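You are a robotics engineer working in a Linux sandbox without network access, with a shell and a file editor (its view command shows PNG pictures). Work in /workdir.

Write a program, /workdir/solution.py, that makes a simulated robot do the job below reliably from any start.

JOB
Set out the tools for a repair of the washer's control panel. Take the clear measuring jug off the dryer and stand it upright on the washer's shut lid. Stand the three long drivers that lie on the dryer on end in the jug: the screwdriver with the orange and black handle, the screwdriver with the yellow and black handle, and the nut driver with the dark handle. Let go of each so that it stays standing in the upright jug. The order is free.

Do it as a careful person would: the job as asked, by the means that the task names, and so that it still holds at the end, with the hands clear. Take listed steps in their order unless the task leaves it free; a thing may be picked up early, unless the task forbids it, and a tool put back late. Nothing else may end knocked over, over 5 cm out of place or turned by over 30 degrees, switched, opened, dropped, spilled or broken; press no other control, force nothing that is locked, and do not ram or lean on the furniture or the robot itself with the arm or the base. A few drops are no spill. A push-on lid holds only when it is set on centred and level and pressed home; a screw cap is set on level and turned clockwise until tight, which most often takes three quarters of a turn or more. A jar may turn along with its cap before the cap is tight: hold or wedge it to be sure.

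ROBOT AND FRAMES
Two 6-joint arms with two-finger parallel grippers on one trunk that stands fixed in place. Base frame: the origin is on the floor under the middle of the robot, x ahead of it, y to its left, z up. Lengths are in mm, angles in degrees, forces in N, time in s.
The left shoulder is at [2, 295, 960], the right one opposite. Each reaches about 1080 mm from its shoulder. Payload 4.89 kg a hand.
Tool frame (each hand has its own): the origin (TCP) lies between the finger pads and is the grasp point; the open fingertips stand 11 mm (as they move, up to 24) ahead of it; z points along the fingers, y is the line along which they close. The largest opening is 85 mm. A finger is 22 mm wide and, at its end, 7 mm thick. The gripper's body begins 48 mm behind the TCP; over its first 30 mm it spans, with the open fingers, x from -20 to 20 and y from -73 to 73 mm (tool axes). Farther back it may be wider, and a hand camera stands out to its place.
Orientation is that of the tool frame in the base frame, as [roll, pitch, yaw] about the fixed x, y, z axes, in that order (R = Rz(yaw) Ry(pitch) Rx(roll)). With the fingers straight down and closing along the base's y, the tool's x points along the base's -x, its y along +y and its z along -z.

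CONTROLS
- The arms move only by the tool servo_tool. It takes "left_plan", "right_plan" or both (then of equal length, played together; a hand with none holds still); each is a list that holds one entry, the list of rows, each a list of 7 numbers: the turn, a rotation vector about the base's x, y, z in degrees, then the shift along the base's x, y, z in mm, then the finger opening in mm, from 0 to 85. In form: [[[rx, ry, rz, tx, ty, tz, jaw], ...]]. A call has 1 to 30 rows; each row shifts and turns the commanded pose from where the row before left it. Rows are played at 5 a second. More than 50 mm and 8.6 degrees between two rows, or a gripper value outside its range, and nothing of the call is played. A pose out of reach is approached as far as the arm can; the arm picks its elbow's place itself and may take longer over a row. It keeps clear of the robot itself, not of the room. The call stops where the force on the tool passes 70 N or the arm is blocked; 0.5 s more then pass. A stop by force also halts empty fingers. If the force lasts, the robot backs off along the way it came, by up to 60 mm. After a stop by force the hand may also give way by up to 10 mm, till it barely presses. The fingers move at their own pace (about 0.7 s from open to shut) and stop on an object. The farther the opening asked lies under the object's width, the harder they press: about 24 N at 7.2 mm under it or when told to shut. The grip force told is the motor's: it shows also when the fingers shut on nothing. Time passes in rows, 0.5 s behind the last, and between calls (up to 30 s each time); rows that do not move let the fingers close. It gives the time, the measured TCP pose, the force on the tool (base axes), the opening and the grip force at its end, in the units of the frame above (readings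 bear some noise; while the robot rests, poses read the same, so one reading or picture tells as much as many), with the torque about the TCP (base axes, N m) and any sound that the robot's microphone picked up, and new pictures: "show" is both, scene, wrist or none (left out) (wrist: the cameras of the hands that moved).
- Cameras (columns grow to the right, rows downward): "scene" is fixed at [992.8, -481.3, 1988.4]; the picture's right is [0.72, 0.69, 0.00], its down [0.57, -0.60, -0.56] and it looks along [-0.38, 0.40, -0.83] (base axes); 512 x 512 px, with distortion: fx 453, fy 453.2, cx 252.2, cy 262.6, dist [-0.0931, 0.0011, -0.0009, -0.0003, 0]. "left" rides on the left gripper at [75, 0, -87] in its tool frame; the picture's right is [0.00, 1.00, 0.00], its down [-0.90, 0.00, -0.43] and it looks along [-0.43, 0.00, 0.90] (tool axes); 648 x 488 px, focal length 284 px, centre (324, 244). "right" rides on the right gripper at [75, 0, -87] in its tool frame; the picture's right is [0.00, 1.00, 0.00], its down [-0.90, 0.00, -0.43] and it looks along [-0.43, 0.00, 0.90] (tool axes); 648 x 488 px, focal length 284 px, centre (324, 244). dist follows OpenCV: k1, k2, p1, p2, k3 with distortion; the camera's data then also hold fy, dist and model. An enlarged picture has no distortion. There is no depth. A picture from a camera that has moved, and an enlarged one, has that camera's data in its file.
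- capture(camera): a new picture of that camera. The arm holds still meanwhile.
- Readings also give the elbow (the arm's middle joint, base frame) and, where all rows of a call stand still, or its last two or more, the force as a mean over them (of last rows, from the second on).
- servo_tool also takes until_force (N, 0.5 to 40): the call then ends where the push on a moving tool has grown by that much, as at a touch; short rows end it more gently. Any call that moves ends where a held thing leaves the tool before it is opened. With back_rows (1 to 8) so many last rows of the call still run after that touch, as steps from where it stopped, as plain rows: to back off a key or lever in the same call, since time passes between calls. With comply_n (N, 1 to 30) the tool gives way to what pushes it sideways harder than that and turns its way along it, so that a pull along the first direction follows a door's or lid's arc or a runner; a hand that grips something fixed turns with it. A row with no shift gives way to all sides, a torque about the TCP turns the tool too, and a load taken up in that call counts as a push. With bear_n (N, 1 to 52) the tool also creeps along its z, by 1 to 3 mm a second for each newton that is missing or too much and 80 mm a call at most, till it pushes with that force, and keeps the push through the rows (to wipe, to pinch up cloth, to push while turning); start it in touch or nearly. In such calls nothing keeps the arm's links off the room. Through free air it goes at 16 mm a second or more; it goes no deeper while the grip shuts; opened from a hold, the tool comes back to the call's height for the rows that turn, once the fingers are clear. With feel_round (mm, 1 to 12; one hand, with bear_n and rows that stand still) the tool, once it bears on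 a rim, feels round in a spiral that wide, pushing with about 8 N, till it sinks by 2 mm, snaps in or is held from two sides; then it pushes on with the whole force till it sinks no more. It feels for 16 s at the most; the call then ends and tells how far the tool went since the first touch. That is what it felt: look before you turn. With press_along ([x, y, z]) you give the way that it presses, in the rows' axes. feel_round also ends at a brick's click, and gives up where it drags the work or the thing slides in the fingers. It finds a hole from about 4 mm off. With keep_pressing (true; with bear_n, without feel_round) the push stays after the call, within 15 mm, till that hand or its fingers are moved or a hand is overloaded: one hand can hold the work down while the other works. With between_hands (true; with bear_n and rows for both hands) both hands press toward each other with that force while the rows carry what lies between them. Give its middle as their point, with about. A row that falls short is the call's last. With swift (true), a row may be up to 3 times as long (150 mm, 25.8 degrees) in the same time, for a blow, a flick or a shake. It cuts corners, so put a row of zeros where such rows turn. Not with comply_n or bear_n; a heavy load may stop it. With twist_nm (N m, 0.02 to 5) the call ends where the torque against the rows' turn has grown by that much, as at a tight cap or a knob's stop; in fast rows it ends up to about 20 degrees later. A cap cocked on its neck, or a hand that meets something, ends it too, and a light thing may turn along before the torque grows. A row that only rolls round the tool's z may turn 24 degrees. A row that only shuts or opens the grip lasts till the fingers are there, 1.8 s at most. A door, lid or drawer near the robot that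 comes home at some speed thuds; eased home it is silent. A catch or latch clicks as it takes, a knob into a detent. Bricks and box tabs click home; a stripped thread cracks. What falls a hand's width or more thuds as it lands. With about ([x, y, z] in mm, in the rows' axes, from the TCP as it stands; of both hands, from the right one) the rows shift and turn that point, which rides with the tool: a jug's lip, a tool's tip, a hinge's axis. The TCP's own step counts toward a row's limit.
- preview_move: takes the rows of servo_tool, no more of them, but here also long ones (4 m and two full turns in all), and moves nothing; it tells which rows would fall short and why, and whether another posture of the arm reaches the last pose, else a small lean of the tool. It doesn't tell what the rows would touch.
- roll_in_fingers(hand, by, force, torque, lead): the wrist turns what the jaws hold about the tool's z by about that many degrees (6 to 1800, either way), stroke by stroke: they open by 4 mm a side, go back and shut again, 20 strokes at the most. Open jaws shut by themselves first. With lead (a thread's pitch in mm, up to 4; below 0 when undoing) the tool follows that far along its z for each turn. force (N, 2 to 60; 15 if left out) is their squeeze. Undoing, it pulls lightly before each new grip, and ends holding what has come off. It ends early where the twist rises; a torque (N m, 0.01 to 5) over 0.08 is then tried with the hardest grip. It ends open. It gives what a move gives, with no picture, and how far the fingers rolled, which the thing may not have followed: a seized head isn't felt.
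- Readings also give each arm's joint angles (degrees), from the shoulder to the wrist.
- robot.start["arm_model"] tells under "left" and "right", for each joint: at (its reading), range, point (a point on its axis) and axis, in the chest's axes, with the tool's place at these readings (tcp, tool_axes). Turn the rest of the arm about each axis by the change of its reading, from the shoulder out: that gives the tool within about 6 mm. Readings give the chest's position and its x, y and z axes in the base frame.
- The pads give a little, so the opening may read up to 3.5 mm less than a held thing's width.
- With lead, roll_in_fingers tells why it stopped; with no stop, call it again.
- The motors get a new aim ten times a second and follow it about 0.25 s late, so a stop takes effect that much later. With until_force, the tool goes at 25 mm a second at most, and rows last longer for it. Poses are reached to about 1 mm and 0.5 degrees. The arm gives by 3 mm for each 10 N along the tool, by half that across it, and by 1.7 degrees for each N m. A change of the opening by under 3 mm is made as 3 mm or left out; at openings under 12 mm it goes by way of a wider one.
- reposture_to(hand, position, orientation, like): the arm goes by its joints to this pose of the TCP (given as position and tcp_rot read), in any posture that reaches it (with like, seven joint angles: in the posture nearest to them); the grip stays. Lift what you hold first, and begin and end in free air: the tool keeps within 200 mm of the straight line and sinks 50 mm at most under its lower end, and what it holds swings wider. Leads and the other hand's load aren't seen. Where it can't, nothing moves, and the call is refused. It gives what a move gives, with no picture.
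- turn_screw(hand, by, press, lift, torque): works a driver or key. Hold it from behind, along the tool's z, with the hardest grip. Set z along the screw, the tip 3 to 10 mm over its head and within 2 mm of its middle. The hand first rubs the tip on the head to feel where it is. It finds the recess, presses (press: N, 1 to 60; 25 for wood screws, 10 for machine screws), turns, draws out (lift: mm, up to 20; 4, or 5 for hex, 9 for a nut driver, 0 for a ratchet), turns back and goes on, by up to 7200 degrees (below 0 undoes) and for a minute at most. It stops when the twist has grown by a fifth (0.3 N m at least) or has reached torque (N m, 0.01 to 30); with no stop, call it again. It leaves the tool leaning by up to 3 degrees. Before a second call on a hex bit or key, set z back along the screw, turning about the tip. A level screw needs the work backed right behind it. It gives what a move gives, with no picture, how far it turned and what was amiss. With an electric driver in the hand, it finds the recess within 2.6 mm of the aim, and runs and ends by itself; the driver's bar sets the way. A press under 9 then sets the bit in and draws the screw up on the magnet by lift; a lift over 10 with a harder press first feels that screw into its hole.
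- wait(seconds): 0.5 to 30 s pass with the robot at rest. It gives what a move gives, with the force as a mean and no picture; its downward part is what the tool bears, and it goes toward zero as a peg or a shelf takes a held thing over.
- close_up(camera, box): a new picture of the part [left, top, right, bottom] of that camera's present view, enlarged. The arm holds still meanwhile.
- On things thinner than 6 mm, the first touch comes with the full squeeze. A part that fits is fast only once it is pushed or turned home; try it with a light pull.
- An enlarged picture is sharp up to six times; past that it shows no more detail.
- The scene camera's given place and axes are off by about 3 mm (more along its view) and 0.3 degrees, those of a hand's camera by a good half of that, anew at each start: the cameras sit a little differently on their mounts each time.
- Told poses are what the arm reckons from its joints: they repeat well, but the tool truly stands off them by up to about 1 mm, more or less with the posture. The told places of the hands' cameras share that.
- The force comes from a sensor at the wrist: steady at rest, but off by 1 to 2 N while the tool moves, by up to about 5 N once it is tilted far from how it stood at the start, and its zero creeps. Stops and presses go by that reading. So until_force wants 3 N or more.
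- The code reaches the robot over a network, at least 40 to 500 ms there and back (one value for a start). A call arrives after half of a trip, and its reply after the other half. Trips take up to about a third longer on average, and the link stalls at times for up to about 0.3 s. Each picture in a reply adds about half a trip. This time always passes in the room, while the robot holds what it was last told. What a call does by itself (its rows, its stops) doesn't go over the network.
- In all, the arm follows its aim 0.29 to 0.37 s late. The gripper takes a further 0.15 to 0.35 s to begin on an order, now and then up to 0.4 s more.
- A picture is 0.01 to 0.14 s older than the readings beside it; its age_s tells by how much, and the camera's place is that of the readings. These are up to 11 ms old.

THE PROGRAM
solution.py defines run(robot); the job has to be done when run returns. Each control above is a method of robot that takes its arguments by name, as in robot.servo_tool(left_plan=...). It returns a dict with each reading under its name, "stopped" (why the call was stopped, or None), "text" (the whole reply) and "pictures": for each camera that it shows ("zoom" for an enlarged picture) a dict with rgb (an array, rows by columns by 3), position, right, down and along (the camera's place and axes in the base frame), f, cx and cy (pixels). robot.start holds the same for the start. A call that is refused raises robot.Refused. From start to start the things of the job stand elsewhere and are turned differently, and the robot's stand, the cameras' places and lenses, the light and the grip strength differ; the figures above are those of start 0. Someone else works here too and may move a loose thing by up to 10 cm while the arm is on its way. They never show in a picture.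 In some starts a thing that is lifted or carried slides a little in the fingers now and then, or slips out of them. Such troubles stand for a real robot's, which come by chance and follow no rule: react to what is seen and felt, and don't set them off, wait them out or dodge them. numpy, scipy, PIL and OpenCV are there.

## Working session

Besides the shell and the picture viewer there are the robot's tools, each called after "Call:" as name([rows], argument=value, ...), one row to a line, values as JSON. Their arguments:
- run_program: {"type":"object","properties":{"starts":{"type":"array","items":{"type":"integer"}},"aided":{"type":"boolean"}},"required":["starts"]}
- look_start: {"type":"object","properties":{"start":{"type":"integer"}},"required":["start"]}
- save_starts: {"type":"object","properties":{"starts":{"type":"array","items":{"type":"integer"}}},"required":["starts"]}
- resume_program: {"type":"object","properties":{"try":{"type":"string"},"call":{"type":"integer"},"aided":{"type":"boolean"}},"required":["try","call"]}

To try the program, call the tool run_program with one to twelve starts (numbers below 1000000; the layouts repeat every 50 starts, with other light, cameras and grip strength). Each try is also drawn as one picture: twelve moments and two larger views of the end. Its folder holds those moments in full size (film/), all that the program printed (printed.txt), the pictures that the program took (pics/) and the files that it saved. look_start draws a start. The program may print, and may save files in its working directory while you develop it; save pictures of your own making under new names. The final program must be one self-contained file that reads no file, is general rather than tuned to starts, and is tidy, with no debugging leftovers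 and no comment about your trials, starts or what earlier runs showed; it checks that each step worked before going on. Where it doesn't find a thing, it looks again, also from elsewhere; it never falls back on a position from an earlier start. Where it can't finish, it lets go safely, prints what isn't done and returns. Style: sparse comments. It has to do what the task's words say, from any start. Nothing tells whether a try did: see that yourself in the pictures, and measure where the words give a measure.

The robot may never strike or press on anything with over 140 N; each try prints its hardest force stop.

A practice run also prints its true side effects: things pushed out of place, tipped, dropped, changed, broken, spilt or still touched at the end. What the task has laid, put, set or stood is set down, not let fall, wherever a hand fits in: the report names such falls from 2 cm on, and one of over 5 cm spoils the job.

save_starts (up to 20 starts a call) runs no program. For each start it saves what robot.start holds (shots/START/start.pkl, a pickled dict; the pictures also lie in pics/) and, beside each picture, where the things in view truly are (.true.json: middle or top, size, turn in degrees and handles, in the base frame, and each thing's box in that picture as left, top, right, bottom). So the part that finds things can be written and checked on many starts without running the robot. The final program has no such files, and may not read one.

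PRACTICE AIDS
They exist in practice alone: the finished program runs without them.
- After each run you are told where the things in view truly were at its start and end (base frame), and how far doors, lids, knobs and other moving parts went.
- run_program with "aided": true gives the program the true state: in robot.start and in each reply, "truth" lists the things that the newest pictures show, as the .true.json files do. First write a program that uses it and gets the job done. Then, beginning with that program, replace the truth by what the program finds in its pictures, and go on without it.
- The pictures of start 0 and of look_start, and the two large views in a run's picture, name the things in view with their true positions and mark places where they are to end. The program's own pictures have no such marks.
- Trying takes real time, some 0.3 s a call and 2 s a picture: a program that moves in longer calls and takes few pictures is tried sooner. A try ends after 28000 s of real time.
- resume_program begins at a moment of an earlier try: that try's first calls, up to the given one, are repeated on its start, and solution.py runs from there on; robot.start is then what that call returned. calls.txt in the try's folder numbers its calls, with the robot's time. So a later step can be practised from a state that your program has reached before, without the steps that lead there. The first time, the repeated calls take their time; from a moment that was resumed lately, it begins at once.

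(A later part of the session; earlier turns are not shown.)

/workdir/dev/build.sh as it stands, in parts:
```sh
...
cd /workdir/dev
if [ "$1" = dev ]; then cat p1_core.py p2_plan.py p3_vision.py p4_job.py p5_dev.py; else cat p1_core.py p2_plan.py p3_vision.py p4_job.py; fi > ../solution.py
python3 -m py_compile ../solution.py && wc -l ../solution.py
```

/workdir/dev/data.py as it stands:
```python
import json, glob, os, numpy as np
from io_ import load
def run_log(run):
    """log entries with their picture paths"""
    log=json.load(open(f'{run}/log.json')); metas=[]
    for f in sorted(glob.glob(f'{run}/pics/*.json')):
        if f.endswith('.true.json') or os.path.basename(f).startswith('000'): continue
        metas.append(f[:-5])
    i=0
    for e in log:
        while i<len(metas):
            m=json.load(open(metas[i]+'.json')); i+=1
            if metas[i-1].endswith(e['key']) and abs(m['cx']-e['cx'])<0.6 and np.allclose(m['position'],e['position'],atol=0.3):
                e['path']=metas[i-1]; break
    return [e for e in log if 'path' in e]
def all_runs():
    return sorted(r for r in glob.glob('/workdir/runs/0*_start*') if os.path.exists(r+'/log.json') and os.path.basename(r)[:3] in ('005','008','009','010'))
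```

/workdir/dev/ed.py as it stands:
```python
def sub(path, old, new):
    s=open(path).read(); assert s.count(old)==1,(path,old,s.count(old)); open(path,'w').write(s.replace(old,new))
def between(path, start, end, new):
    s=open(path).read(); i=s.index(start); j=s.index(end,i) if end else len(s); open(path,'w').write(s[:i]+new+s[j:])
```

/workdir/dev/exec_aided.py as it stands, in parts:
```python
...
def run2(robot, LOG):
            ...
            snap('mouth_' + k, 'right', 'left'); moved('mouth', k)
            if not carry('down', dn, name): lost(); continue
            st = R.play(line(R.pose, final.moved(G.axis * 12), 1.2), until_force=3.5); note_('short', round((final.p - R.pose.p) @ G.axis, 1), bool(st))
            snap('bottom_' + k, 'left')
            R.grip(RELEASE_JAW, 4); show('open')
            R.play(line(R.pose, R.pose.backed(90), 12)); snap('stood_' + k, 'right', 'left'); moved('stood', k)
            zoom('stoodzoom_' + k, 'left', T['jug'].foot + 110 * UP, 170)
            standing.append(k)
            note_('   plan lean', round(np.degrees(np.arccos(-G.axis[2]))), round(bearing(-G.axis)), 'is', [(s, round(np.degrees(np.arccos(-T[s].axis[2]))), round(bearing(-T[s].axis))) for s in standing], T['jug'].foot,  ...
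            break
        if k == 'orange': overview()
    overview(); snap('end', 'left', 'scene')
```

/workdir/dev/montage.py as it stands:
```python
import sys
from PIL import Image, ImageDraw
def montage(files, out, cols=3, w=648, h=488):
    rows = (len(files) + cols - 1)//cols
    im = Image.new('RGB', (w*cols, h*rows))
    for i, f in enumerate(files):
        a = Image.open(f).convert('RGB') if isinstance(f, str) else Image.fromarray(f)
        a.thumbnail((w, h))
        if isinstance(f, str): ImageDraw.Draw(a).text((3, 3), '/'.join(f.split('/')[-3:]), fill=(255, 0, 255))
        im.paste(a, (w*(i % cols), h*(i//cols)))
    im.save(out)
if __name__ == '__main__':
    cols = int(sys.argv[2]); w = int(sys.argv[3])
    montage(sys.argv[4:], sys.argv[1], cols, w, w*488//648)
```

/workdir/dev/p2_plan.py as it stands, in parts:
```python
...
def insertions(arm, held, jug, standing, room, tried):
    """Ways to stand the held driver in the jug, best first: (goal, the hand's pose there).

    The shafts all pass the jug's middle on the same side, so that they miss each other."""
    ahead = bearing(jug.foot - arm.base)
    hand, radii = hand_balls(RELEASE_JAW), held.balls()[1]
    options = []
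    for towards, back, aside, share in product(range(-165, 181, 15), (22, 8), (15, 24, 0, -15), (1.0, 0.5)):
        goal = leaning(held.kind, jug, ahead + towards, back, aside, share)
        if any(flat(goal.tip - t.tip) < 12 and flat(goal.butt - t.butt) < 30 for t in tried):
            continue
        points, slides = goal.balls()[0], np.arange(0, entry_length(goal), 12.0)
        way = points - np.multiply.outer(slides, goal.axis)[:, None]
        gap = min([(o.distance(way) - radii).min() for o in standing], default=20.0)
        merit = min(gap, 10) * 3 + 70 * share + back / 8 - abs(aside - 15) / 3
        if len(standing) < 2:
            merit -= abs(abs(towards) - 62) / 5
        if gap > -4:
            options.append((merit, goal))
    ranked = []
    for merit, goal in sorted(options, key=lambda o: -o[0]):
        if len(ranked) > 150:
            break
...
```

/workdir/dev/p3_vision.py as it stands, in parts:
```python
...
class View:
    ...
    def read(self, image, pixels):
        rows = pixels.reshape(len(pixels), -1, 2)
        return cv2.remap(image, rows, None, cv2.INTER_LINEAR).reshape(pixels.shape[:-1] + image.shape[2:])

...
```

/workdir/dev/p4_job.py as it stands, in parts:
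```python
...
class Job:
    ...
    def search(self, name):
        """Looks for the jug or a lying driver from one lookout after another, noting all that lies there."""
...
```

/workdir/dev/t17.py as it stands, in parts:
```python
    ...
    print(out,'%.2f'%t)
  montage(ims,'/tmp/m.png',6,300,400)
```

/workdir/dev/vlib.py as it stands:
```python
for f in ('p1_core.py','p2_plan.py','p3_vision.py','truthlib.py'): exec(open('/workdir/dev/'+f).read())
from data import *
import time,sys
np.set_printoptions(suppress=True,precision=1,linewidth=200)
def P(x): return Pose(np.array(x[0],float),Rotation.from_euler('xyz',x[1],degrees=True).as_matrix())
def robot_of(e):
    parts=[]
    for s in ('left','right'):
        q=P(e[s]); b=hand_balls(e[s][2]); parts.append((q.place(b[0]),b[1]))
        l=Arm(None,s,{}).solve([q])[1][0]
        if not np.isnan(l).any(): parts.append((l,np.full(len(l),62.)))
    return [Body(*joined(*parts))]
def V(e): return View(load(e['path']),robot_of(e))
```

```bash
cd /workdir/runs && cut -c1-210 009_start6/notes.txt
```

```text
0 survey[]
  view0 left survey jug:[811, -170, 1044]/-170/0 orange:[871, -332, 987]/-142/0 yellow:[585, -394, 987]/-89/0 dark:[597, -754, 987]/118/0
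  view1 right survey jug:[811, -170, 1044]/-170/0 orange:[871, -332, 987]/-142/0 yellow:[585, -394, 987]/-89/0 dark:[597, -754, 987]/118/0
    find_machines -> [<lid [741. 305. 992.]>, 0.58] (0.2s)
4 move_jug[]
  4 search[jug]
    view2 right search jug:[811, -170, 1044]/-170/0 orange:[871, -332, 987]/-142/0 yellow:[585, -394, 987]/-89/0 dark:[597, -754, 987]/118/0
    see_drivers 2 {yellow: <yellow mid [ 586. -396.  987.] tip [ 585. -560.  977.] yaw -91>, dark: <dark mid [ 602. -763.  987.] tip [ 515. -606.  979.] yaw 119>, orange: <orange mid [ 868. -338.  987.] tip [ 7
      find_jug -> [<jug [ 825. -174.  972.] -170>, 0.80, 0.51] (0.1s)
    search -> True
    plan_jug -> [<pose [ 810. -120. 1101.]>, [20 ..<pose [ 638.  210. 1147.]>], <pose [ 638.  210. 1121.]>] (0.2s)
  10 pick[right, <jug [ 825. -174.  972.] -170>, <pose [ 810. -120. 1101.]>, 26.00]
    view3 right sight jug:[811, -170, 1044]/-170/0 orange:[871, -332, 987]/-142/0 yellow:[585, -394, 987]/-89/0 dark:[597, -754, 987]/118/0
      find_jug -> [<jug [ 827. -168.  972.] -171>, 0.86, 1.02] (0.1s)
    play right 16 {'until_force': 8} left [ 0.1 -0.1 -0.8] w 50.5 F [-1.1, 0.5, 0.2] None []
    view4 right sight jug:[811, -170, 1044]/-170/0 orange:[871, -332, 987]/-142/0 yellow:[585, -394, 987]/-89/0 dark:[597, -754, 987]/118/0
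      find_jug -> [<jug [ 828. -167.  972.] -166>, 0.54, 0.18] (0.1s)
    grip 0 -> 5.6
  30 set_down[<pose [ 638.  210. 1121.]>]
    play right 23 {'until_force': 4} left [ 0.1  0.1 -8.1] w 5.6 F [-0.3, 1.4, -0.1] stopped in row 21 (right hand): the force on the tool change []
    34 let_go[]
      grip 48.0 -> 48.5
  view5 right move_jug jug:[691, 185, 1064]/-105/0 orange:[871, -332, 987]/-142/0 yellow:[585, -394, 987]/-89/0 dark:[597, -754, 987]/118/0
  view6 left move_jug jug:[691, 185, 1064]/-105/0 orange:[871, -332, 987]/-142/0 yellow:[585, -394, 987]/-89/0 dark:[597, -754, 987]/118/0
    find_jug -> [<jug [695. 200. 992.] -106>, 0.85, 0.57] (0.2s)
39 stand[orange]
  39 search[orange]
    view7 right search jug:[691, 185, 1064]/-105/0 orange:[871, -332, 987]/-142/0 yellow:[585, -394, 987]/-89/0 dark:[597, -754, 987]/118/0
    see_drivers 7 {yellow: <yellow mid [ 585. -396.  987.] tip [ 583. -560.  977.] yaw -91>, dark: <dark mid [ 593. -749.  987.] tip [ 509. -591.  979.] yaw 118>, orange: <orange mid [ 867. -337.  987.] tip [ 7
    search -> True
  view8 left stand jug:[691, 185, 1064]/-105/0 orange:[871, -332, 987]/-142/0 yellow:[585, -394, 987]/-89/0 dark:[597, -754, 987]/118/0
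    find_jug -> [<jug [695. 197. 992.] -105>, 0.78, 0.40] (0.1s)
  44 shift[<orange mid [ 867. -337.  987.] tip [ 746. -432.  978.] yaw -142>]
      plan_shift -> [<pose [ 858. -345.  998.]>, [22 ..<pose [ 839. -352. 1046.]>], <pose [ 839. -352.  998.]>] (0.2s)
    44 pick[right, <orange mid [ 867. -337.  987.] tip [ 746. -432.  978.] yaw -142>, <pose [ 858. -345.  998.]>, 48.00]
      view9 right sight jug:[691, 185, 1064]/-105/0 orange:[871, -332, 987]/-142/0 yellow:[585, -394, 987]/-89/0 dark:[597, -754, 987]/118/0 bar:[800, -730, 987]/-90/0
      see_drivers 9 {orange: <orange mid [ 868. -335.  987.] tip [ 745. -429.  978.] yaw -143>}
      play right 16 {'until_force': 8} left [ 0.5  0.  -0.5] w 60.4 F [-0.7, -0.2, 0.3] None []
      view10 right sight jug:[691, 185, 1064]/-105/0 orange:[871, -332, 987]/-142/0 yellow:[585, -394, 987]/-89/0 dark:[597, -754, 987]/118/0 bar:[800, -730, 987]/-90/0
      see_drivers 10 {orange: <orange mid [ 870. -333.  987.] tip [ 746. -425.  978.] yaw -143>}
      grip 0 -> 32.7
    64 set_down[<pose [ 839. -352.  998.]>]
      play right 38 {'until_force': 4} left [-0.  -0.4 -9.1] w 32.7 F [-0.9, 0.2, 0.6] stopped in row 16 (right hand): the force on the tool change []
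      72 let_go[]
        grip 48.0 -> 48.5
77 stand[orange]
  view11 left stand jug:[691, 185, 1064]/-105/0 orange:[839, -368, 987]/91/0 yellow:[585, -394, 987]/-89/0 dark:[597, -754, 987]/118/0 bar:[800, -730, 987]/-90/0
    find_jug -> [<jug [696. 197. 992.] -106>, 0.81, 0.40] (0.1s)
    plan_carry -> [<orange mid [ 661.  224. 1144.] tip [671. 184. 996.] yaw -76>, <pose [ 651.  225. 1175.]>, [14 ..<pose [ 803.  -52. 1047.]>], [32 ..<pose [ 617.  259. 1340.]>]] (0.2s)
  77 pick[right, <orange mid [ 839. -364.  987.] tip [ 839. -210.  977.] yaw 90>, <pose [ 839. -393.  999.]>, 48.00]
    view12 right sight jug:[691, 185, 1064]/-105/0 orange:[839, -368, 987]/91/0 yellow:[585, -394, 987]/-89/0 dark:[597, -754, 987]/118/0 bar:[800, -730, 987]/-90/0
    see_drivers 12 {orange: <orange mid [ 839. -363.  987.] tip [ 836. -209.  978.] yaw 91>}
    play right 16 {'until_force': 8} left [-0.7 -1.   0.1] w 60.4 F [-1.3, 1.1, -2.2] None []
    view13 right sight jug:[691, 185, 1064]/-105/0 orange:[839, -368, 987]/91/0 yellow:[585, -394, 987]/-89/0 dark:[597, -754, 987]/118/0 bar:[800, -730, 987]/-90/0
    see_drivers 13 {orange: <orange mid [ 839. -363.  987.] tip [ 837. -209.  978.] yaw 91>}
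    grip 0 -> 33.7
    play right 5 {} left [ 0.1  0.2 -0.3] w 0.0 F [-1.3, 2.1, -1.9] stopped in row 5 (right hand): the held thing left the tool; []
    89 let_go[]
      grip 48.0 -> 47.9
94 stand[orange]
  94 search[orange]
    view14 right search jug:[691, 185, 1064]/-105/0 orange:[844, -369, 987]/95/22 yellow:[585, -394, 987]/-89/0 dark:[597, -754, 987]/118/0
    see_drivers 14 {yellow: <yellow mid [ 586. -396.  987.] tip [ 585. -560.  977.] yaw -91>, orange: <orange mid [ 842. -366.  987.] tip [ 826. -213.  978.] yaw 96>, dark: <dark mid [ 598. -757.  987.] tip [ 5
    search -> True
  view15 left stand jug:[691, 185, 1064]/-105/0 orange:[844, -369, 987]/95/22 yellow:[585, -394, 987]/-89/0 dark:[597, -754, 987]/118/0
    find_jug -> [<jug [695. 197. 992.] -105>, 0.79, 0.44] (0.1s)
    plan_carry -> [<orange mid [ 661.  224. 1144.] tip [671. 184. 996.] yaw -76>, <pose [ 651.  225. 1175.]>, [14 ..<pose [ 803.  -52. 1048.]>], [32 ..<pose [ 617.  259. 1340.]>]] (0.2s)
  98 pick[right, <orange mid [ 842. -366.  987.] tip [ 826. -213.  978.] yaw 96>, <pose [ 845. -396. 1000.]>, 48.00]
    view16 right sight jug:[691, 185, 1064]/-105/0 orange:[844, -369, 987]/95/22 yellow:[585, -394, 987]/-89/0 dark:[597, -754, 987]/118/0 bar:[800, -730, 987]/-90/0
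    see_drivers 16 {orange: <orange mid [ 844. -365.  987.] tip [ 829. -212.  978.] yaw 96>}
    play right 16 {'until_force': 8} left [-0.4 -0.3 -0.3] w 60.1 F [-1.2, 1.0, -1.5] None []
    view17 right sight jug:[691, 185, 1064]/-105/0 orange:[844, -369, 987]/95/22 yellow:[585, -394, 987]/-89/0 dark:[597, -754, 987]/118/0 bar:[800, -730, 987]/-90/0
    see_drivers 17 {orange: <orange mid [ 843. -364.  987.] tip [ 829. -211.  978.] yaw 96>}
    grip 0 -> 33.7
  112 insert[<orange mid [13.  0. 29.] tip [119.   0. 141.] yaw -0>]
      plan_carry -> [<orange mid [ 661.  224. 1144.] tip [671. 184. 996.] yaw -76>, <pose [ 651.  225. 1175.]>, [14 ..<pose [ 803.  -52. 1048.]>], [32 ..<pose [ 617.  259. 1340.]>]] (0.2s)
    play right 14 {} left [ 0.  69.7  0.1] w 0.0 F [-1.5, 1.9, -1.4] stopped in row 12 (right hand): the held thing left the tool []
    115 let_go[]
      grip 48.0 -> 47.5
120 stand[orange]
  120 search[orange]
    view18 right search jug:[691, 185, 1064]/-105/0 orange:[779, -155, 988]/88/79 yellow:[585, -394, 987]/-89/0 dark:[597, -754, 987]/118/0
    see_drivers 18 {yellow: <yellow mid [ 586. -397.  987.] tip [ 586. -561.  977.] yaw -90>, orange: <orange mid [ 780. -151.  987.] tip [792.   3. 978.] yaw 86>, dark: <dark mid [ 594. -749.  987.] tip [ 509.
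    search -> True
  view19 left stand jug:[691, 185, 1064]/-105/0 orange:[779, -155, 988]/88/79 yellow:[585, -394, 987]/-89/0 dark:[597, -754, 987]/118/0
    find_jug -> [<jug [695. 200. 992.] -29>, 0.76, 0.28] (0.1s)
    plan_carry -> [<orange mid [ 661.  224. 1144.] tip [671. 184. 996.] yaw -76>, <pose [ 651.  225. 1175.]>, [9 ..<pose [ 803.  -52. 1048.]>], [32 ..<pose [ 617.  259. 1340.]>]] (0.2s)
  124 pick[right, <orange mid [ 780. -151.  987.] tip [792.   3. 978.] yaw 86>, <pose [ 778. -180. 1000.]>, 48.00]
    view20 right sight jug:[691, 185, 1064]/-105/0 orange:[779, -155, 988]/88/79 yellow:[585, -394, 987]/-89/0 dark:[597, -754, 987]/118/0
    see_drivers 20 {orange: <orange mid [ 781. -150.  987.] tip [795.   3. 978.] yaw 85>}
    play right 16 {'until_force': 8} left [-0.3  0.2 -0.8] w 60.4 F [-1.5, 1.5, -1.7] None []
    view21 right sight jug:[691, 185, 1064]/-105/0 orange:[779, -155, 988]/88/79 yellow:[585, -394, 987]/-89/0 dark:[597, -754, 987]/118/0
    see_drivers 21 {orange: <orange mid [ 781. -151.  987.] tip [795.   2. 978.] yaw 85>}
    grip 0 -> 30.0
  139 insert[<orange mid [13. -0. 29.] tip [119.  -0. 141.] yaw 0>]
      plan_carry -> [<orange mid [ 661.  224. 1144.] tip [671. 184. 996.] yaw -76>, <pose [ 651.  225. 1175.]>, [9 ..<pose [ 803.  -52. 1048.]>], [32 ..<pose [ 617.  259. 1340.]>]] (0.2s)
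    view22 left insert jug:[691, 185, 1064]/-105/0 orange:[802, -27, 1035]/94/83 yellow:[585, -394, 987]/-89/0 dark:[597, -754, 987]/118/0
      find_jug -> [<jug [696. 198. 992.] -106>, 0.67, 0.32] (0.1s)
    view23 right insert jug:[691, 185, 1064]/-105/0 orange:[631, 261, 1309]/-35/71 yellow:[585, -394, 987]/-89/0 dark:[597, -754, 987]/118/0
    view24 left insert jug:[691, 185, 1064]/-105/0 orange:[631, 261, 1309]/-35/71 yellow:[585, -394, 987]/-89/0 dark:[597, -754, 987]/118/0
      find_held -> [<orange mid [15.  1. 34.] tip [114.   2. 151.] yaw 1>, 0.68] (0.3s)
      find_jug -> [<jug [695. 198. 992.] -105>, 0.75, 0.35] (0.1s)
    play right 38 {'until_force': 6} left [ 0.4  0.3 -0.3] w 29.7 F [-1.8, 1.4, -1.3] None []
    play right 31 {'until_force': 3.5} left [  1.7  -5.5 -21. ] w 29.7 F [-2.6, 2.0, -0.9] stopped in row 16 (right hand): the force on the tool change []
    166 let_go[]
      grip 48.0 -> 48.8
  view25 right stand jug:[691, 185, 1064]/-106/0 orange:[708, 238, 1130]/-115/115 yellow:[585, -394, 987]/-89/0 dark:[597, -754, 987]/118/0
  view26 left stand jug:[691, 185, 1064]/-106/0 orange:[708, 238, 1130]/-115/115 yellow:[585, -394, 987]/-89/0 dark:[597, -754, 987]/118/0
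    find_jug -> [<jug [697. 197. 992.] -107>, 0.69, 0.30] (0.1s)
    find_standing -> [<orange mid [ 708.  236. 1126.] tip [669. 163. 996.] yaw -118>, 0.73] (0.6s)
170 stand[yellow]
  170 search[yellow]
    view27 right search jug:[691, 185, 1064]/-106/0 orange:[708, 238, 1130]/-115/115 yellow:[585, -394, 987]/-89/0 dark:[597, -754, 987]/118/0
    see_drivers 27 {yellow: <yellow mid [ 586. -396.  987.] tip [ 585. -560.  977.] yaw -90>, dark: <dark mid [ 596. -755.  987.] tip [ 510. -598.  979.] yaw 119>}
    search -> True
  view28 left stand jug:[691, 185, 1064]/-106/0 orange:[708, 238, 1130]/-115/115 yellow:[585, -394, 987]/-89/0 dark:[597, -754, 987]/118/0
    find_jug -> [<jug [697. 197. 992.] -107>, 0.75, 0.43] (0.1s)
    plan_carry -> [<yellow mid [ 731.  180. 1153.] tip [698. 214. 996.] yaw 134>, <pose [ 729.  166. 1182.]>, [30 ..<pose [ 681.  -43. 1048.]>], [19 ..<pose [ 752.  108. 1343.]>]] (0.2s)
  176 pick[right, <yellow mid [ 586. -396.  987.] tip [ 585. -560.  977.] yaw -90>, <pose [ 586. -367. 1000.]>, 48.00]
    view29 right sight jug:[691, 185, 1064]/-106/0 orange:[708, 238, 1130]/-115/115 yellow:[585, -394, 987]/-89/0 dark:[597, -754, 987]/118/0
    see_drivers 29 {yellow: <yellow mid [ 585. -397.  987.] tip [ 587. -561.  977.] yaw -89>}
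    play right 16 {'until_force': 8} left [ 0.3  0.  -0.1] w 60.4 F [-1.2, -1.0, 0.4] None []
    view30 right sight jug:[691, 185, 1064]/-106/0 orange:[708, 238, 1130]/-115/115 yellow:[582, -471, 987]/-89/0 dark:[597, -754, 987]/118/0 bar:[800, -730, 987]/-90/0
    see_drivers 30 {yellow: <yellow mid [ 581. -474.  987.] tip [ 584. -637.  977.] yaw -89>}
    view31 right sight jug:[691, 185, 1064]/-106/0 orange:[708, 238, 1130]/-115/115 yellow:[582, -471, 987]/-89/0 dark:[597, -754, 987]/118/0
    see_drivers 31 {yellow: <yellow mid [ 581. -471.  987.] tip [ 585. -634.  977.] yaw -89>}
189 stand[yellow]
  view32 left stand jug:[691, 185, 1064]/-106/0 orange:[708, 238, 1130]/-115/115 yellow:[582, -471, 987]/-89/0 dark:[597, -754, 987]/118/0
    find_jug -> [<jug [697. 197. 992.] -107>, 0.70, 0.35] (0.1s)
    plan_carry -> [<yellow mid [ 731.  180. 1153.] tip [698. 214. 996.] yaw 134>, <pose [ 729.  166. 1182.]>, [30 ..<pose [ 681.  -43. 1048.]>], [19 ..<pose [ 752.  108. 1343.]>]] (0.2s)
  189 pick[right, <yellow mid [ 581. -471.  987.] tip [ 585. -634.  977.] yaw -89>, <pose [ 580. -441. 1000.]>, 48.00]
    view33 right sight jug:[691, 185, 1064]/-106/0 orange:[708, 238, 1130]/-115/115 yellow:[582, -471, 987]/-89/0 dark:[597, -754, 987]/118/0 bar:[800, -730, 987]/-90/0
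    see_drivers 33 {yellow: <yellow mid [ 581. -473.  987.] tip [ 585. -637.  977.] yaw -88>}
    play right 16 {'until_force': 8} left [ 0.2  0.5 -0.4] w 60.4 F [-0.9, -1.1, 0.0] None []
    view34 right sight jug:[691, 185, 1064]/-106/0 orange:[708, 238, 1130]/-115/115 yellow:[582, -471, 987]/-89/0 dark:[597, -754, 987]/118/0 bar:[800, -730, 987]/-90/0
    see_drivers 34 {yellow: <yellow mid [ 581. -474.  987.] tip [ 581. -638.  977.] yaw -90>}
    grip 0 -> 33.3
  201 insert[<yellow mid [13.  0. 29.] tip [126.   0. 148.] yaw 0>]
      plan_carry -> [<yellow mid [ 731.  180. 1153.] tip [698. 214. 996.] yaw 134>, <pose [ 729.  166. 1182.]>, [30 ..<pose [ 681.  -43. 1048.]>], [19 ..<pose [ 752.  108. 1343.]>]] (0.2s)
    view35 left insert jug:[691, 185, 1064]/-106/0 orange:[708, 238, 1130]/-115/115 yellow:[665, -20, 1035]/125/4 dark:[597, -754, 987]/118/0
      find_jug -> [<jug [696. 197. 992.] -106>, 0.66, 0.22] (0.1s)
    view36 right insert jug:[691, 185, 1064]/-106/0 orange:[708, 238, 1130]/-115/115 yellow:[755, 126, 1315]/126/90 dark:[597, -754, 987]/118/0
    view37 left insert jug:[691, 185, 1064]/-106/0 orange:[708, 238, 1130]/-115/115 yellow:[755, 126, 1314]/126/90 dark:[597, -754, 987]/118/0
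      find_held -> [<yellow mid [14.  1. 31.] tip [127.   2. 150.] yaw 1>, 0.63] (0.3s)
      find_jug -> [<jug [697. 198. 992.] -106>, 0.70, 0.25] (0.1s)
    play right 37 {'until_force': 6} left [ 0.  -0.2  0.9] w 32.0 F [-1.9, 2.3, -2.7] None []
    play right 31 {'until_force': 3.5} left [ -4.2   4.9 -24.2] w 32.0 F [-1.0, 2.2, -1.3] stopped in row 15 (right hand): the force on the tool change []
    226 let_go[]
      grip 48.0 -> 48.5
  view38 right stand jug:[691, 185, 1064]/-106/0 orange:[708, 238, 1130]/-115/115 yellow:[733, 175, 1156]/143/85 dark:[597, -754, 987]/118/0
  view39 left stand jug:[691, 185, 1064]/-106/0 orange:[708, 238, 1130]/-115/115 yellow:[733, 175, 1156]/143/85 dark:[597, -754, 987]/118/0
    find_jug -> [<jug [697. 198. 992.] -108>, 0.65, 0.35] (0.1s)
    find_standing -> [<orange mid [ 708.  236. 1127.] tip [668. 164. 997.] yaw -119>, 0.72] (0.6s)
    find_standing -> [<yellow mid [ 733.  177. 1153.] tip [699. 215. 997.] yaw 132>, 0.68] (0.6s)
231 stand[dark]
  231 search[dark]
    view40 right search jug:[691, 185, 1064]/-106/0 orange:[708, 238, 1130]/-115/115 yellow:[733, 175, 1156]/143/85 dark:[597, -754, 987]/118/0
    see_drivers 40 {dark: <dark mid [ 595. -751.  987.] tip [ 508. -595.  979.] yaw 119>}
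    search -> True
  view41 left stand jug:[691, 185, 1064]/-106/0 orange:[708, 238, 1130]/-115/115 yellow:[733, 175, 1156]/143/85 dark:[597, -754, 987]/118/0
    find_jug -> [<jug [695. 197. 992.] -105>, 0.67, 0.38] (0.1s)
    plan_carry -> [<dark mid [ 659.  164. 1164.] tip [720. 180. 996.] yaw 14>, <pose [ 642.  153. 1185.]>, [26 ..<pose [ 675.  -45. 1048.]>], [26 ..<pose [ 581.  138. 1352.]>]] (0.2s)
  236 pick[right, <dark mid [ 595. -751.  987.] tip [ 508. -595.  979.] yaw 119>, <pose [ 608. -774. 1000.]>, 48.00]
    view42 right sight jug:[691, 185, 1064]/-106/0 orange:[708, 238, 1130]/-115/115 yellow:[733, 175, 1156]/143/85 dark:[597, -754, 987]/118/0 bar:[800, -730, 987]/-90/0
    see_drivers 42 {dark: <dark mid [ 597. -753.  987.] tip [ 511. -596.  979.] yaw 118>}
    play right 16 {'until_force': 8} left [-0.1 -0.3  0.5] w 60.4 F [-0.2, 0.6, -1.6] None []
    view43 right sight jug:[691, 185, 1064]/-106/0 orange:[708, 238, 1130]/-115/115 yellow:[733, 175, 1156]/143/85 dark:[597, -754, 987]/118/0 bar:[800, -730, 987]/-90/0
    see_drivers 43 {dark: <dark mid [ 597. -753.  987.] tip [ 512. -596.  979.] yaw 118>}
    grip 0 -> 33.7
  250 insert[<dark mid [16. -0. 24.] tip [169.  -0. 118.] yaw 0>]
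      plan_carry -> [<dark mid [ 659.  164. 1164.] tip [720. 180. 996.] yaw 14>, <pose [ 642.  153. 1185.]>, [26 ..<pose [ 593.  -48. 1048.]>], [27 ..<pose [ 581.  138. 1352.]>]] (0.2s)
    view44 left insert jug:[691, 185, 1064]/-106/0 orange:[708, 238, 1130]/-115/115 yellow:[733, 175, 1156]/143/85 dark:[592, -23, 1033]/90/6
      find_jug -> [<jug [697. 198. 992.] -107>, 0.71, 0.28] (0.1s)
    view45 right insert jug:[691, 185, 1064]/-106/0 orange:[708, 238, 1130]/-115/115 yellow:[733, 175, 1156]/143/85 dark:[598, 151, 1333]/15/108
    view46 left insert jug:[691, 185, 1064]/-106/0 orange:[708, 238, 1130]/-115/115 yellow:[733, 175, 1156]/143/85 dark:[598, 151, 1333]/15/108
      find_held -> [<dark mid [15.  0. 27.] tip [165.   5. 124.] yaw 2>, 0.56] (0.2s)
      find_jug -> [<jug [697. 197. 992.] -107>, 0.68, 0.38] (0.1s)
    play right 37 {'until_force': 6} left [-1.   0.4 -0.6] w 32.7 F [-2.9, 2.2, -3.7] None []
    play right 31 {'until_force': 3.5} left [  7.3   2.9 -23.1] w 32.7 F [-3.0, 2.2, -1.6] stopped in row 15 (right hand): the force on the tool change []
    277 let_go[]
      grip 48.0 -> 47.9
  view47 right stand jug:[691, 185, 1064]/-105/0 orange:[708, 238, 1130]/-115/115 yellow:[733, 174, 1156]/143/85 dark:[648, 172, 1166]/-1/107
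  view48 left stand jug:[691, 185, 1064]/-105/0 orange:[708, 238, 1130]/-115/115 yellow:[733, 174, 1156]/143/85 dark:[648, 172, 1166]/-1/107
    find_jug -> [<jug [695. 197. 992.] -107>, 0.57, 0.25] (0.1s)
    find_standing -> [<orange mid [ 707.  235. 1126.] tip [669. 162. 996.] yaw -118>, 0.47] (0.6s)
    find_standing -> [<yellow mid [ 732.  176. 1154.] tip [697. 214. 998.] yaw 133>, 0.65] (0.6s)
    find_standing -> [<dark mid [ 649.  173. 1165.] tip [ 722.  176. 1001.] yaw 2>, 0.72] (0.5s)
281 check[]
  281 inspect_jug[]
    view49 left inspect_jug jug:[691, 185, 1064]/-105/0 orange:[708, 238, 1130]/-115/115 yellow:[733, 174, 1156]/143/85 dark:[648, 172, 1166]/-1/107
    view50 left inspect_jug jug:[691, 185, 1064]/-105/0 orange:[708, 238, 1130]/-115/115 yellow:[733, 174, 1156]/143/85 dark:[648, 172, 1166]/-1/107
    view51 left inspect_jug jug:[691, 185, 1064]/-105/0 orange:[708, 238, 1130]/-115/115 yellow:[733, 174, 1156]/143/85 dark:[648, 172, 1166]/-1/107
      find_jug -> [<jug [696. 199. 992.] -108>, 0.75, 0.29] (0.3s)
    inspect_jug -> [view49, view50, view51]
    find_standing -> [<orange mid [ 706.  235. 1126.] tip [669. 161. 996.] yaw -117>, 0.64] (1.0s)
    find_standing -> [<yellow mid [ 734.  173. 1154.] tip [702. 206. 996.] yaw 134>, 0.52] (0.9s)
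    find_standing -> [<dark mid [ 650.  170. 1163.] tip [722. 173. 999.] yaw 2>, 0.73] (0.8s)
```

View /workdir/runs/009_start6/film.png

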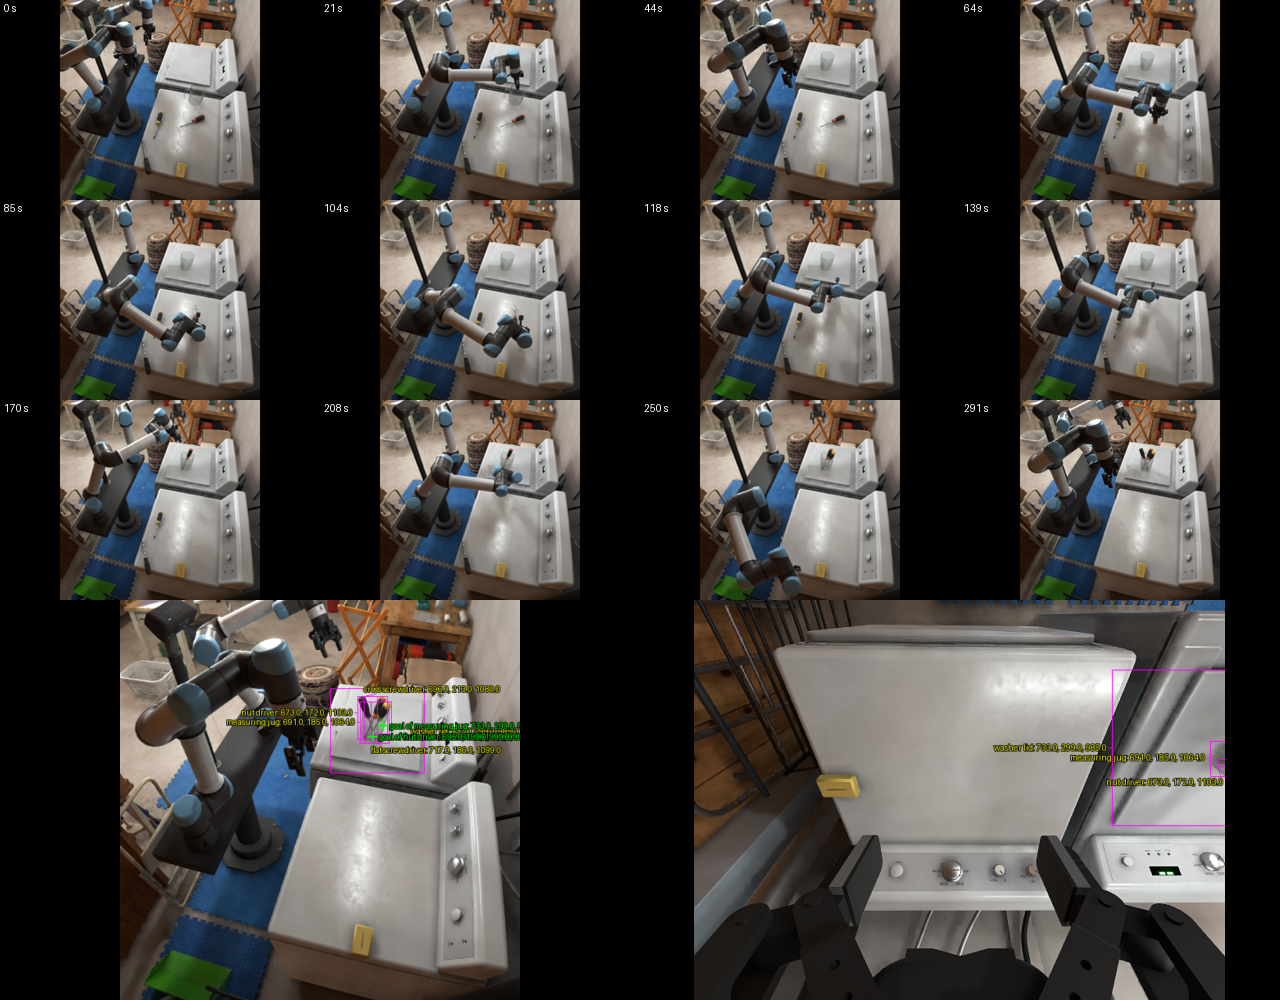

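```bash
cd /workdir/dev && cat > summ.py <<'E'
import sys,re,glob,numpy as np
def vec(s): return np.array([float(x) for x in s.split()])
def lean(m):
    a=vec(m.group(2))-vec(m.group(3)); return f"{m.group(1)[0]}{np.degrees(np.arctan2(np.hypot(a[0],a[1]),a[2])):.0f}/{np.degrees(np.arctan2(a[1],a[0])):.0f}"
D=r'<(\w+) mid \[([^\]]*)\] tip \[([^\]]*)\]'
for run in sys.argv[1:]:
    L=open(run+'/notes.txt').read().split('\n'); out=[]; plan=None; jf=[]; inins=False
    for l in L:
        s=l.strip()
        if 'plan_carry -> [' in s: plan=re.search(D,s)
        if 'find_jug' in s: jf.append(float(s.split(', ')[-2]))
        if re.match(r'\d+ insert',s): h0=vec(re.search(D,s).group(3))
        if 'find_held' in s: m=re.search(D,s); out.append(f"h{np.linalg.norm(vec(m.group(3))-h0):.0f}({s.split(', ')[-1][:4]})")
        if "'until_force': 3.5" in s: out.append(f"[{lean(plan)} short {np.linalg.norm(vec(re.search(r'left .([^]]*)',s).group(1)))-20:.0f}]")
        if ("'until_force': 6" in s or "'until_force': 8" in s) and 'stopped' in s: out.append('GUARD'+s[s.index('{')+15:s.index(' w ')])
        if "'until_force': 4" in s: out.append(f"set{-vec(re.search(r'left .([^]]*)',s).group(1))[2]-8:.0f}")
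        if 'left the tool' in s: out.append('SLIP')
        if 'find_standing' in s: m=re.search(D,s); out.append(f"{lean(m)}({s.split(', ')[-1][1:4]})")
        if re.match(r'\d+ (check|retrace|put_back)',s): out.append(s.split()[1].split('[')[0].upper())
        if '-> None' in s: out.append(s.split()[0]+':NONE')
    print(run.split('/')[-1],f'jugfit {min(jf):.2f}',' '.join(out))
E
python3 summ.py ../runs/009_*
python3 - <<'E'
from ed import *
sub('p2_plan.py','''    for towards, back, aside, share in product(range(-165, 181, 15), (22, 8), (15, 24, 0, -15), (1.0, 0.5)):''',
'''    tips = ((22, 12), (22, 20), (22, 0), (22, -13), (12, 9), (8, 0), (12, -9))
    for towards, (back, aside), share in product(range(-165, 181, 15), tips, (1.0, 0.5)):''')
sub('p2_plan.py','''70 * share + back / 8 - abs(aside - 15) / 3''','''70 * share + back * 0.8 - abs(aside - 12)''')
E
python3 t2.py | cut -d'|' -f2-
```

```text
009_start13 jugfit 0.57 set2 set0 h3(0.73) [o17/141 short -1] o18/145(.77) h2(0.64) [y22/-54 short 2] o18/143(.70) y23/-58(.77) h5(0.65) [d21/-159 short 2] o29/129(.52) y23/-59(.67) d25/-162(.57) CHECK o30/130(.42) y23/-58(.66) d23/-161(.66)
009_start17 jugfit 0.50 set2 h2(0.54) [o17/-28 short 3] o30/-37(.61) h3(0.71) [y21/152 short 1] o30/-40(.73) y23/145(.70) h6(0.64) [d16/-133 short 3] o30/-40(.61) y24/141(.73) d19/-141(.64) CHECK o30/-39(.66) y23/146(.48) d19/-143(.47)
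009_start6 jugfit 0.54 set0 set1 SLIP SLIP h11(0.68) [o16/104 short 2] o32/62(.73) h3(0.63) [y17/-46 short 5] o32/61(.72) y18/-48(.68) h9(0.56) [d21/-165 short 4] o32/63(.47) y18/-47(.65) d24/-178(.72) CHECK o32/63(.64) y16/-46(.52) d24/-178(.73)
 lw14 up31 a75 s12 l22 c5/99 | shift16 lw12 up20 a-75 s12 l22 c11/15 | lw24 up24 a165 s20 l21 c28/11 | 1.2s
 lw55 up29 a90 s12 l22 c5/99 | lw16 up21 a-105 s12 l22 c13/15 | lw25 up26 a165 s20 l21 c27/8 | 0.9s
 shift34 lw11 up38 a75 s12 l22 c5/99 | lw36 up20 a-75 s12 l22 c11/15 | lw20 up24 a165 s20 l21 c28/11 | 1.0s
 shift18 lw16 up37 a60 s12 l22 c5/99 | lw34 up19 a-60 s12 l22 c10/12 | lw31 up24 a-180 s12 l22 c30/9 | 1.0s
 shift11 lw11 up38 a75 s12 l22 c5/99 | lw41 up20 a-75 s12 l22 c11/15 | lw40 up24 a165 s20 l21 c28/11 | 1.0s
 lw35 up27 a60 s12 l22 c4/99 | lw13 up21 a-75 s12 l22 c11/13 | lw20 up27 a150 s20 l21 c27/11 | 0.8s
 shift22 lw14 up35 a75 s12 l22 c5/99 | lw30 up19 a-75 s12 l22 c11/15 | lw26 up25 a165 s20 l21 c28/11 | 1.0s
 lw32 up27 a75 s12 l22 c5/99 | shift11 lw10 up23 a-75 s12 l22 c11/15 | lw19 up27 a165 s20 l21 c28/11 | 1.0s
 shift17 lw14 up37 a75 s12 l22 c5/99 | lw15 up20 a-75 s12 l22 c11/15 | lw25 up26 a165 s20 l21 c28/11 | 1.0s
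 shift16 lw15 up35 a75 s12 l22 c5/99 | shift24 lw10 up23 a-75 s12 l22 c11/15 | lw14 up27 a165 s20 l21 c28/11 | 1.2s
 lw11 up38 a75 s12 l22 c5/99 | lw10 up21 a-75 s12 l22 c11/15 | lw22 up24 a165 s20 l21 c28/11 | 0.8s
 lw35 up27 a75 s12 l22 c5/99 | lw20 up21 a-75 s12 l22 c11/15 | lw16 up27 a165 s20 l21 c28/11 | 0.8s
 shift9 lw12 up38 a75 s12 l22 c5/99 | lw15 up21 a-75 s12 l22 c11/15 | lw26 up24 a165 s20 l21 c28/11 | 1.1s
 shift16 lw12 up31 a90 s12 l22 c5/99 | lw39 up20 a-105 s12 l22 c13/15 | lw41 up26 a165 s20 l21 c27/8 | 1.3s
 lw16 up31 a90 s12 l22 c5/99 | lw48 up20 a-105 s12 l22 c13/15 | lw23 up26 a165 s20 l21 c27/8 | 1.3s
 shift33 lw11 up35 a75 s12 l22 c5/99 | lw35 up20 a-75 s12 l22 c11/15 | lw30 up24 a165 s20 l21 c28/11 | 1.0s
 lw38 up27 a75 s12 l22 c5/99 | lw11 up20 a-75 s12 l22 c11/15 | lw23 up27 a165 s20 l21 c28/11 | 0.8s
 lw61 up25 a-120 s12 l22 c5/99 | lw19 up31 a165 s9 l19 c18/9 | lw35 up27 a-75 s20 l21 c18/0 | 5.0s
 shift30 lw14 up29 a60 s12 l22 c5/99 | shift35 lw11 up24 a-75 s12 l22 c11/13 | lw14 up26 a150 s20 l21 c27/11 | 1.7s
 shift26 lw14 up31 a90 s12 l22 c5/99 | shift24 lw10 up22 a-105 s12 l22 c13/15 | lw21 up26 a165 s20 l21 c27/8 | 1.4s
 lw50 up28 a75 s12 l22 c5/99 | lw25 up20 a-75 s12 l22 c11/15 | lw27 up24 a165 s20 l21 c28/11 | 0.9s
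 lw13 up36 a75 s12 l22 c5/99 | lw14 up21 a-75 s12 l22 c11/15 | lw22 up30 a165 s20 l21 c28/11 | 0.9s
 lw16 up38 a75 s12 l22 c5/99 | lw19 up25 a-75 s12 l22 c11/15 | lw16 up34 a165 s20 l21 c28/11 | 1.3s
 lw35 up28 a60 s12 l22 c4/99 | shift15 lw12 up21 a-75 s12 l22 c11/13 | lw31 up25 a150 s20 l21 c27/11 | 1.0s
 shift21 lw12 up35 a75 s12 l22 c5/99 | shift8 lw17 up21 a-75 s12 l22 c11/15 | lw36 up24 a165 s20 l21 c28/11 | 1.2s
 lw51 up27 a75 s12 l22 c5/99 | shift25 lw10 up23 a-75 s12 l22 c11/15 | lw12 up25 a165 s20 l21 c28/11 | 1.0s
 shift12 lw10 up32 a75 s12 l22 c5/99 | lw21 up24 a-75 s12 l22 c11/15 | lw20 up25 a165 s20 l21 c28/11 | 1.1s
 lw35 up26 a60 s12 l22 c4/99 | lw14 up20 a-75 s12 l22 c11/13 | lw31 up25 a150 s20 l21 c27/11 | 0.8s
 lw37 up27 a75 s12 l22 c5/99 | lw16 up21 a-75 s12 l22 c11/15 | lw24 up34 a165 s20 l21 c28/11 | 1.1s
 shift14 lw16 up27 a75 s12 l22 c5/99 | lw33 up20 a-75 s12 l22 c11/15 | lw32 up26 a165 s20 l21 c28/11 | 1.3s
```

```bash
cd /workdir/runs && for r in 008_start*; do echo $r $(grep 'plan lean' $r/notes.txt | sed "s/plan lean//; s/[][(),']//g; s/orange/o/g; s/yellow/y/g; s/dark/d/g" | awk '{NF-=4; print $0" |"}'); done; sed -n '/insert\[<dark/,$p' 009_start13/notes.txt | cut -c1-220 | head -24
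```

```text
008_start10 17 109 is o 19 96 | 18 -26 is o 19 96 y 20 -17 | 22 -131 is o 20 93 y 20 -14 d 23 -130 |
008_start11 17 109 is o 35 95 | 17 -26 is o 35 95 y 19 -27 | 17 154 is o 35 95 y 19 -30 d 19 144 |
008_start12 17 -11 is o 19 -3 | 18 124 is o 19 -3 y 19 117 | 22 -146 is o 19 -6 y 20 95 d 21 -145 |
008_start13 17 111 is o 21 101 | 18 -54 is o 21 101 y 18 -45 | 22 -129 is o 21 101 y 18 -45 d 28 -129 |
008_start14 17 146 is o 17 135 | 18 -49 is o 18 133 y 17 -38 | 22 -124 is o 35 118 y 17 -38 d 30 -133 |
008_start15 17 109 is o 20 99 | 18 -26 is o 20 96 y 20 -17 | 22 -146 is o 27 85 y 21 -16 d 32 43 |
008_start16 17 110 is o 20 99 | 18 -25 is o 20 99 y 20 -14 | 22 -130 is o 34 77 y 20 -14 d 28 -126 |
008_start17
008_start6 17 -15 is o 18 -16 | 17 120 is o 18 -16 y 19 111 | 22 -90 is o 17 -17 y 19 114 d 21 -85 |
008_start7 17 110 is o 18 100 | 18 -25 is o 18 103 y 20 -14 | 22 -145 is o 28 68 y 20 -14 d 20 -146 |
008_start8 17 -10 is o 20 0 | 18 125 is o 21 0 y 20 113 | 22 -115 is o 34 13 y 20 113 d 28 -120 |
008_start9 17 -11 is o 22 -3 | 18 124 is o 21 -3 y 19 120 | 22 -161 is o 22 0 y 19 114 d 20 -168 |
  201 insert[<dark mid [13.  0. 29.] tip [139.   0. 157.] yaw -0>]
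      plan_carry -> [<dark mid [ 628.  292. 1164.] tip [687. 315. 996.] yaw 21>, <pose [ 612.  280. 1189.]>, [42 ..<pose [ 606.  148. 1048.]>], [26 ..<pose [ 554.  257. 1356.]>]] (0.3s)
    view32 left insert jug:[653, 316, 1064]/-113/0 orange:[619, 341, 1148]/-49/90 yellow:[692, 299, 1152]/130/93 dark:[594, 176, 1034]/114/1
      find_jug -> [<jug [657. 329. 992.] -59>, 0.77, 0.26] (0.1s)
    view33 right insert jug:[653, 316, 1064]/-113/0 orange:[619, 341, 1148]/-49/90 yellow:[692, 299, 1152]/130/93 dark:[570, 268, 1331]/13/105
    view34 left insert jug:[653, 316, 1064]/-113/0 orange:[619, 341, 1148]/-49/90 yellow:[692, 299, 1152]/130/93 dark:[570, 269, 1331]/13/105
      find_held -> [<dark mid [16. -0. 32.] tip [141.  -3. 160.] yaw -1>, 0.65] (0.3s)
      find_jug -> [<jug [657. 330. 992.] -60>, 0.74, 0.37] (0.1s)
    play right 37 {'until_force': 6} left [ 0.3  0.6 -0.4] w 34.0 F [-1.4, 2.7, -5.4] None []
    play right 32 {'until_force': 3.5} left [  7.5   2.8 -20.3] w 34.0 F [-1.9, 2.3, -3.4] stopped in row 16 (right hand): the force on the tool change []
    233 let_go[]
      grip 48.0 -> 48.0
  view35 right stand jug:[653, 316, 1064]/-113/0 orange:[632, 352, 1134]/-60/76 yellow:[691, 298, 1151]/130/93 dark:[620, 292, 1167]/13/107
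  view36 left stand jug:[653, 316, 1064]/-113/0 orange:[632, 352, 1134]/-60/76 yellow:[691, 298, 1151]/130/93 dark:[620, 292, 1167]/13/107
    find_jug -> [<jug [659. 328. 992.] -26>, 0.82, 0.19] (0.1s)
    find_standing -> [<orange mid [ 633.  351. 1130.] tip [680. 292. 996.] yaw -51>, 0.52] (0.7s)
    find_standing -> [<yellow mid [ 689.  299. 1148.] tip [656. 353. 996.] yaw 122>, 0.67] (0.7s)
    find_standing -> [<dark mid [ 621.  292. 1162.] tip [ 694.  316. 1000.] yaw 18>, 0.57] (0.6s)
238 check[]
  238 inspect_jug[]
    view37 left inspect_jug jug:[653, 316, 1064]/-113/0 orange:[632, 352, 1134]/-60/76 yellow:[691, 298, 1151]/130/93 dark:[620, 292, 1167]/13/107
    view38 left inspect_jug jug:[653, 316, 1064]/-113/0 orange:[632, 352, 1134]/-60/76 yellow:[691, 298, 1151]/130/93 dark:[620, 292, 1167]/13/107
    view39 left inspect_jug jug:[653, 316, 1064]/-113/0 orange:[632, 352, 1134]/-60/76 yellow:[691, 298, 1151]/130/93 dark:[620, 292, 1167]/13/107
      find_jug -> [<jug [659. 329. 992.] -113>, 0.79, 0.21] (0.3s)
```

```bash
cd /workdir/dev && python3 - <<'E'
from ed import *
sub('p2_plan.py','''    tips = ((22, 12), (22, 20), (22, 0), (22, -13), (12, 9), (8, 0), (12, -9))
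    for towards, (back, aside), share in product(range(-165, 181, 15), tips, (1.0, 0.5)):''',
'''    tips = ((13, 6), (16, 11), (20, 17), (24, 24), (13, 0), (13, -7), (22, -17))
    for towards, (rank, (back, aside)), share in product(range(-165, 181, 15), enumerate(tips), (1.0, 0.5)):''')
sub('p2_plan.py','''70 * share + back * 0.8 - abs(aside - 12)''','''70 * share - 3 * rank''')
from data import *
from montage import montage
f=[]
for r in ('009_start13','009_start17','009_start6'):
    f+=[e['path']+'.png' for e in run_log('../runs/'+r)[-3:]]
montage(f,'/tmp/m.png',3,648,488)
E
python3 t2.py | cut -d'|' -f2- | sed 's/shift[0-9]* //g; s/lw[0-9]* up[0-9]* //g' | cut -d'|' -f1-3 | sort | uniq -c
```

```text
      2  a-105 s6 l19 c7/99 | a90 s17 l21 c14/14 | a150 s24 l21 c23/7 
      1  a-75 s6 l19 c6/99 | a105 s24 l21 c14/22 | a180 s24 l21 c18/7 
      3  a60 s6 l19 c6/99 | a-75 s17 l21 c12/11 | a-165 s17 l21 c32/12 
      1  a60 s6 l19 c7/99 | a-75 s17 l21 c11/11 | a-165 s17 l21 c32/12 
      1  a60 s6 l19 c7/99 | a-75 s17 l21 c12/11 | a-165 s17 l21 c32/12 
      2  a75 s6 l19 c7/99 | a-75 s17 l21 c12/12 | a-165 s17 l21 c30/11 
      2  a75 s6 l19 c7/99 | a-75 s17 l21 c12/12 | a-165 s17 l21 c31/11 
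     16  a75 s6 l19 c7/99 | a-75 s17 l21 c12/12 | a-165 s17 l21 c32/11 
      2  a90 s6 l19 c7/99 | a-105 s17 l21 c14/15 | a150 s24 l21 c26/12 
```

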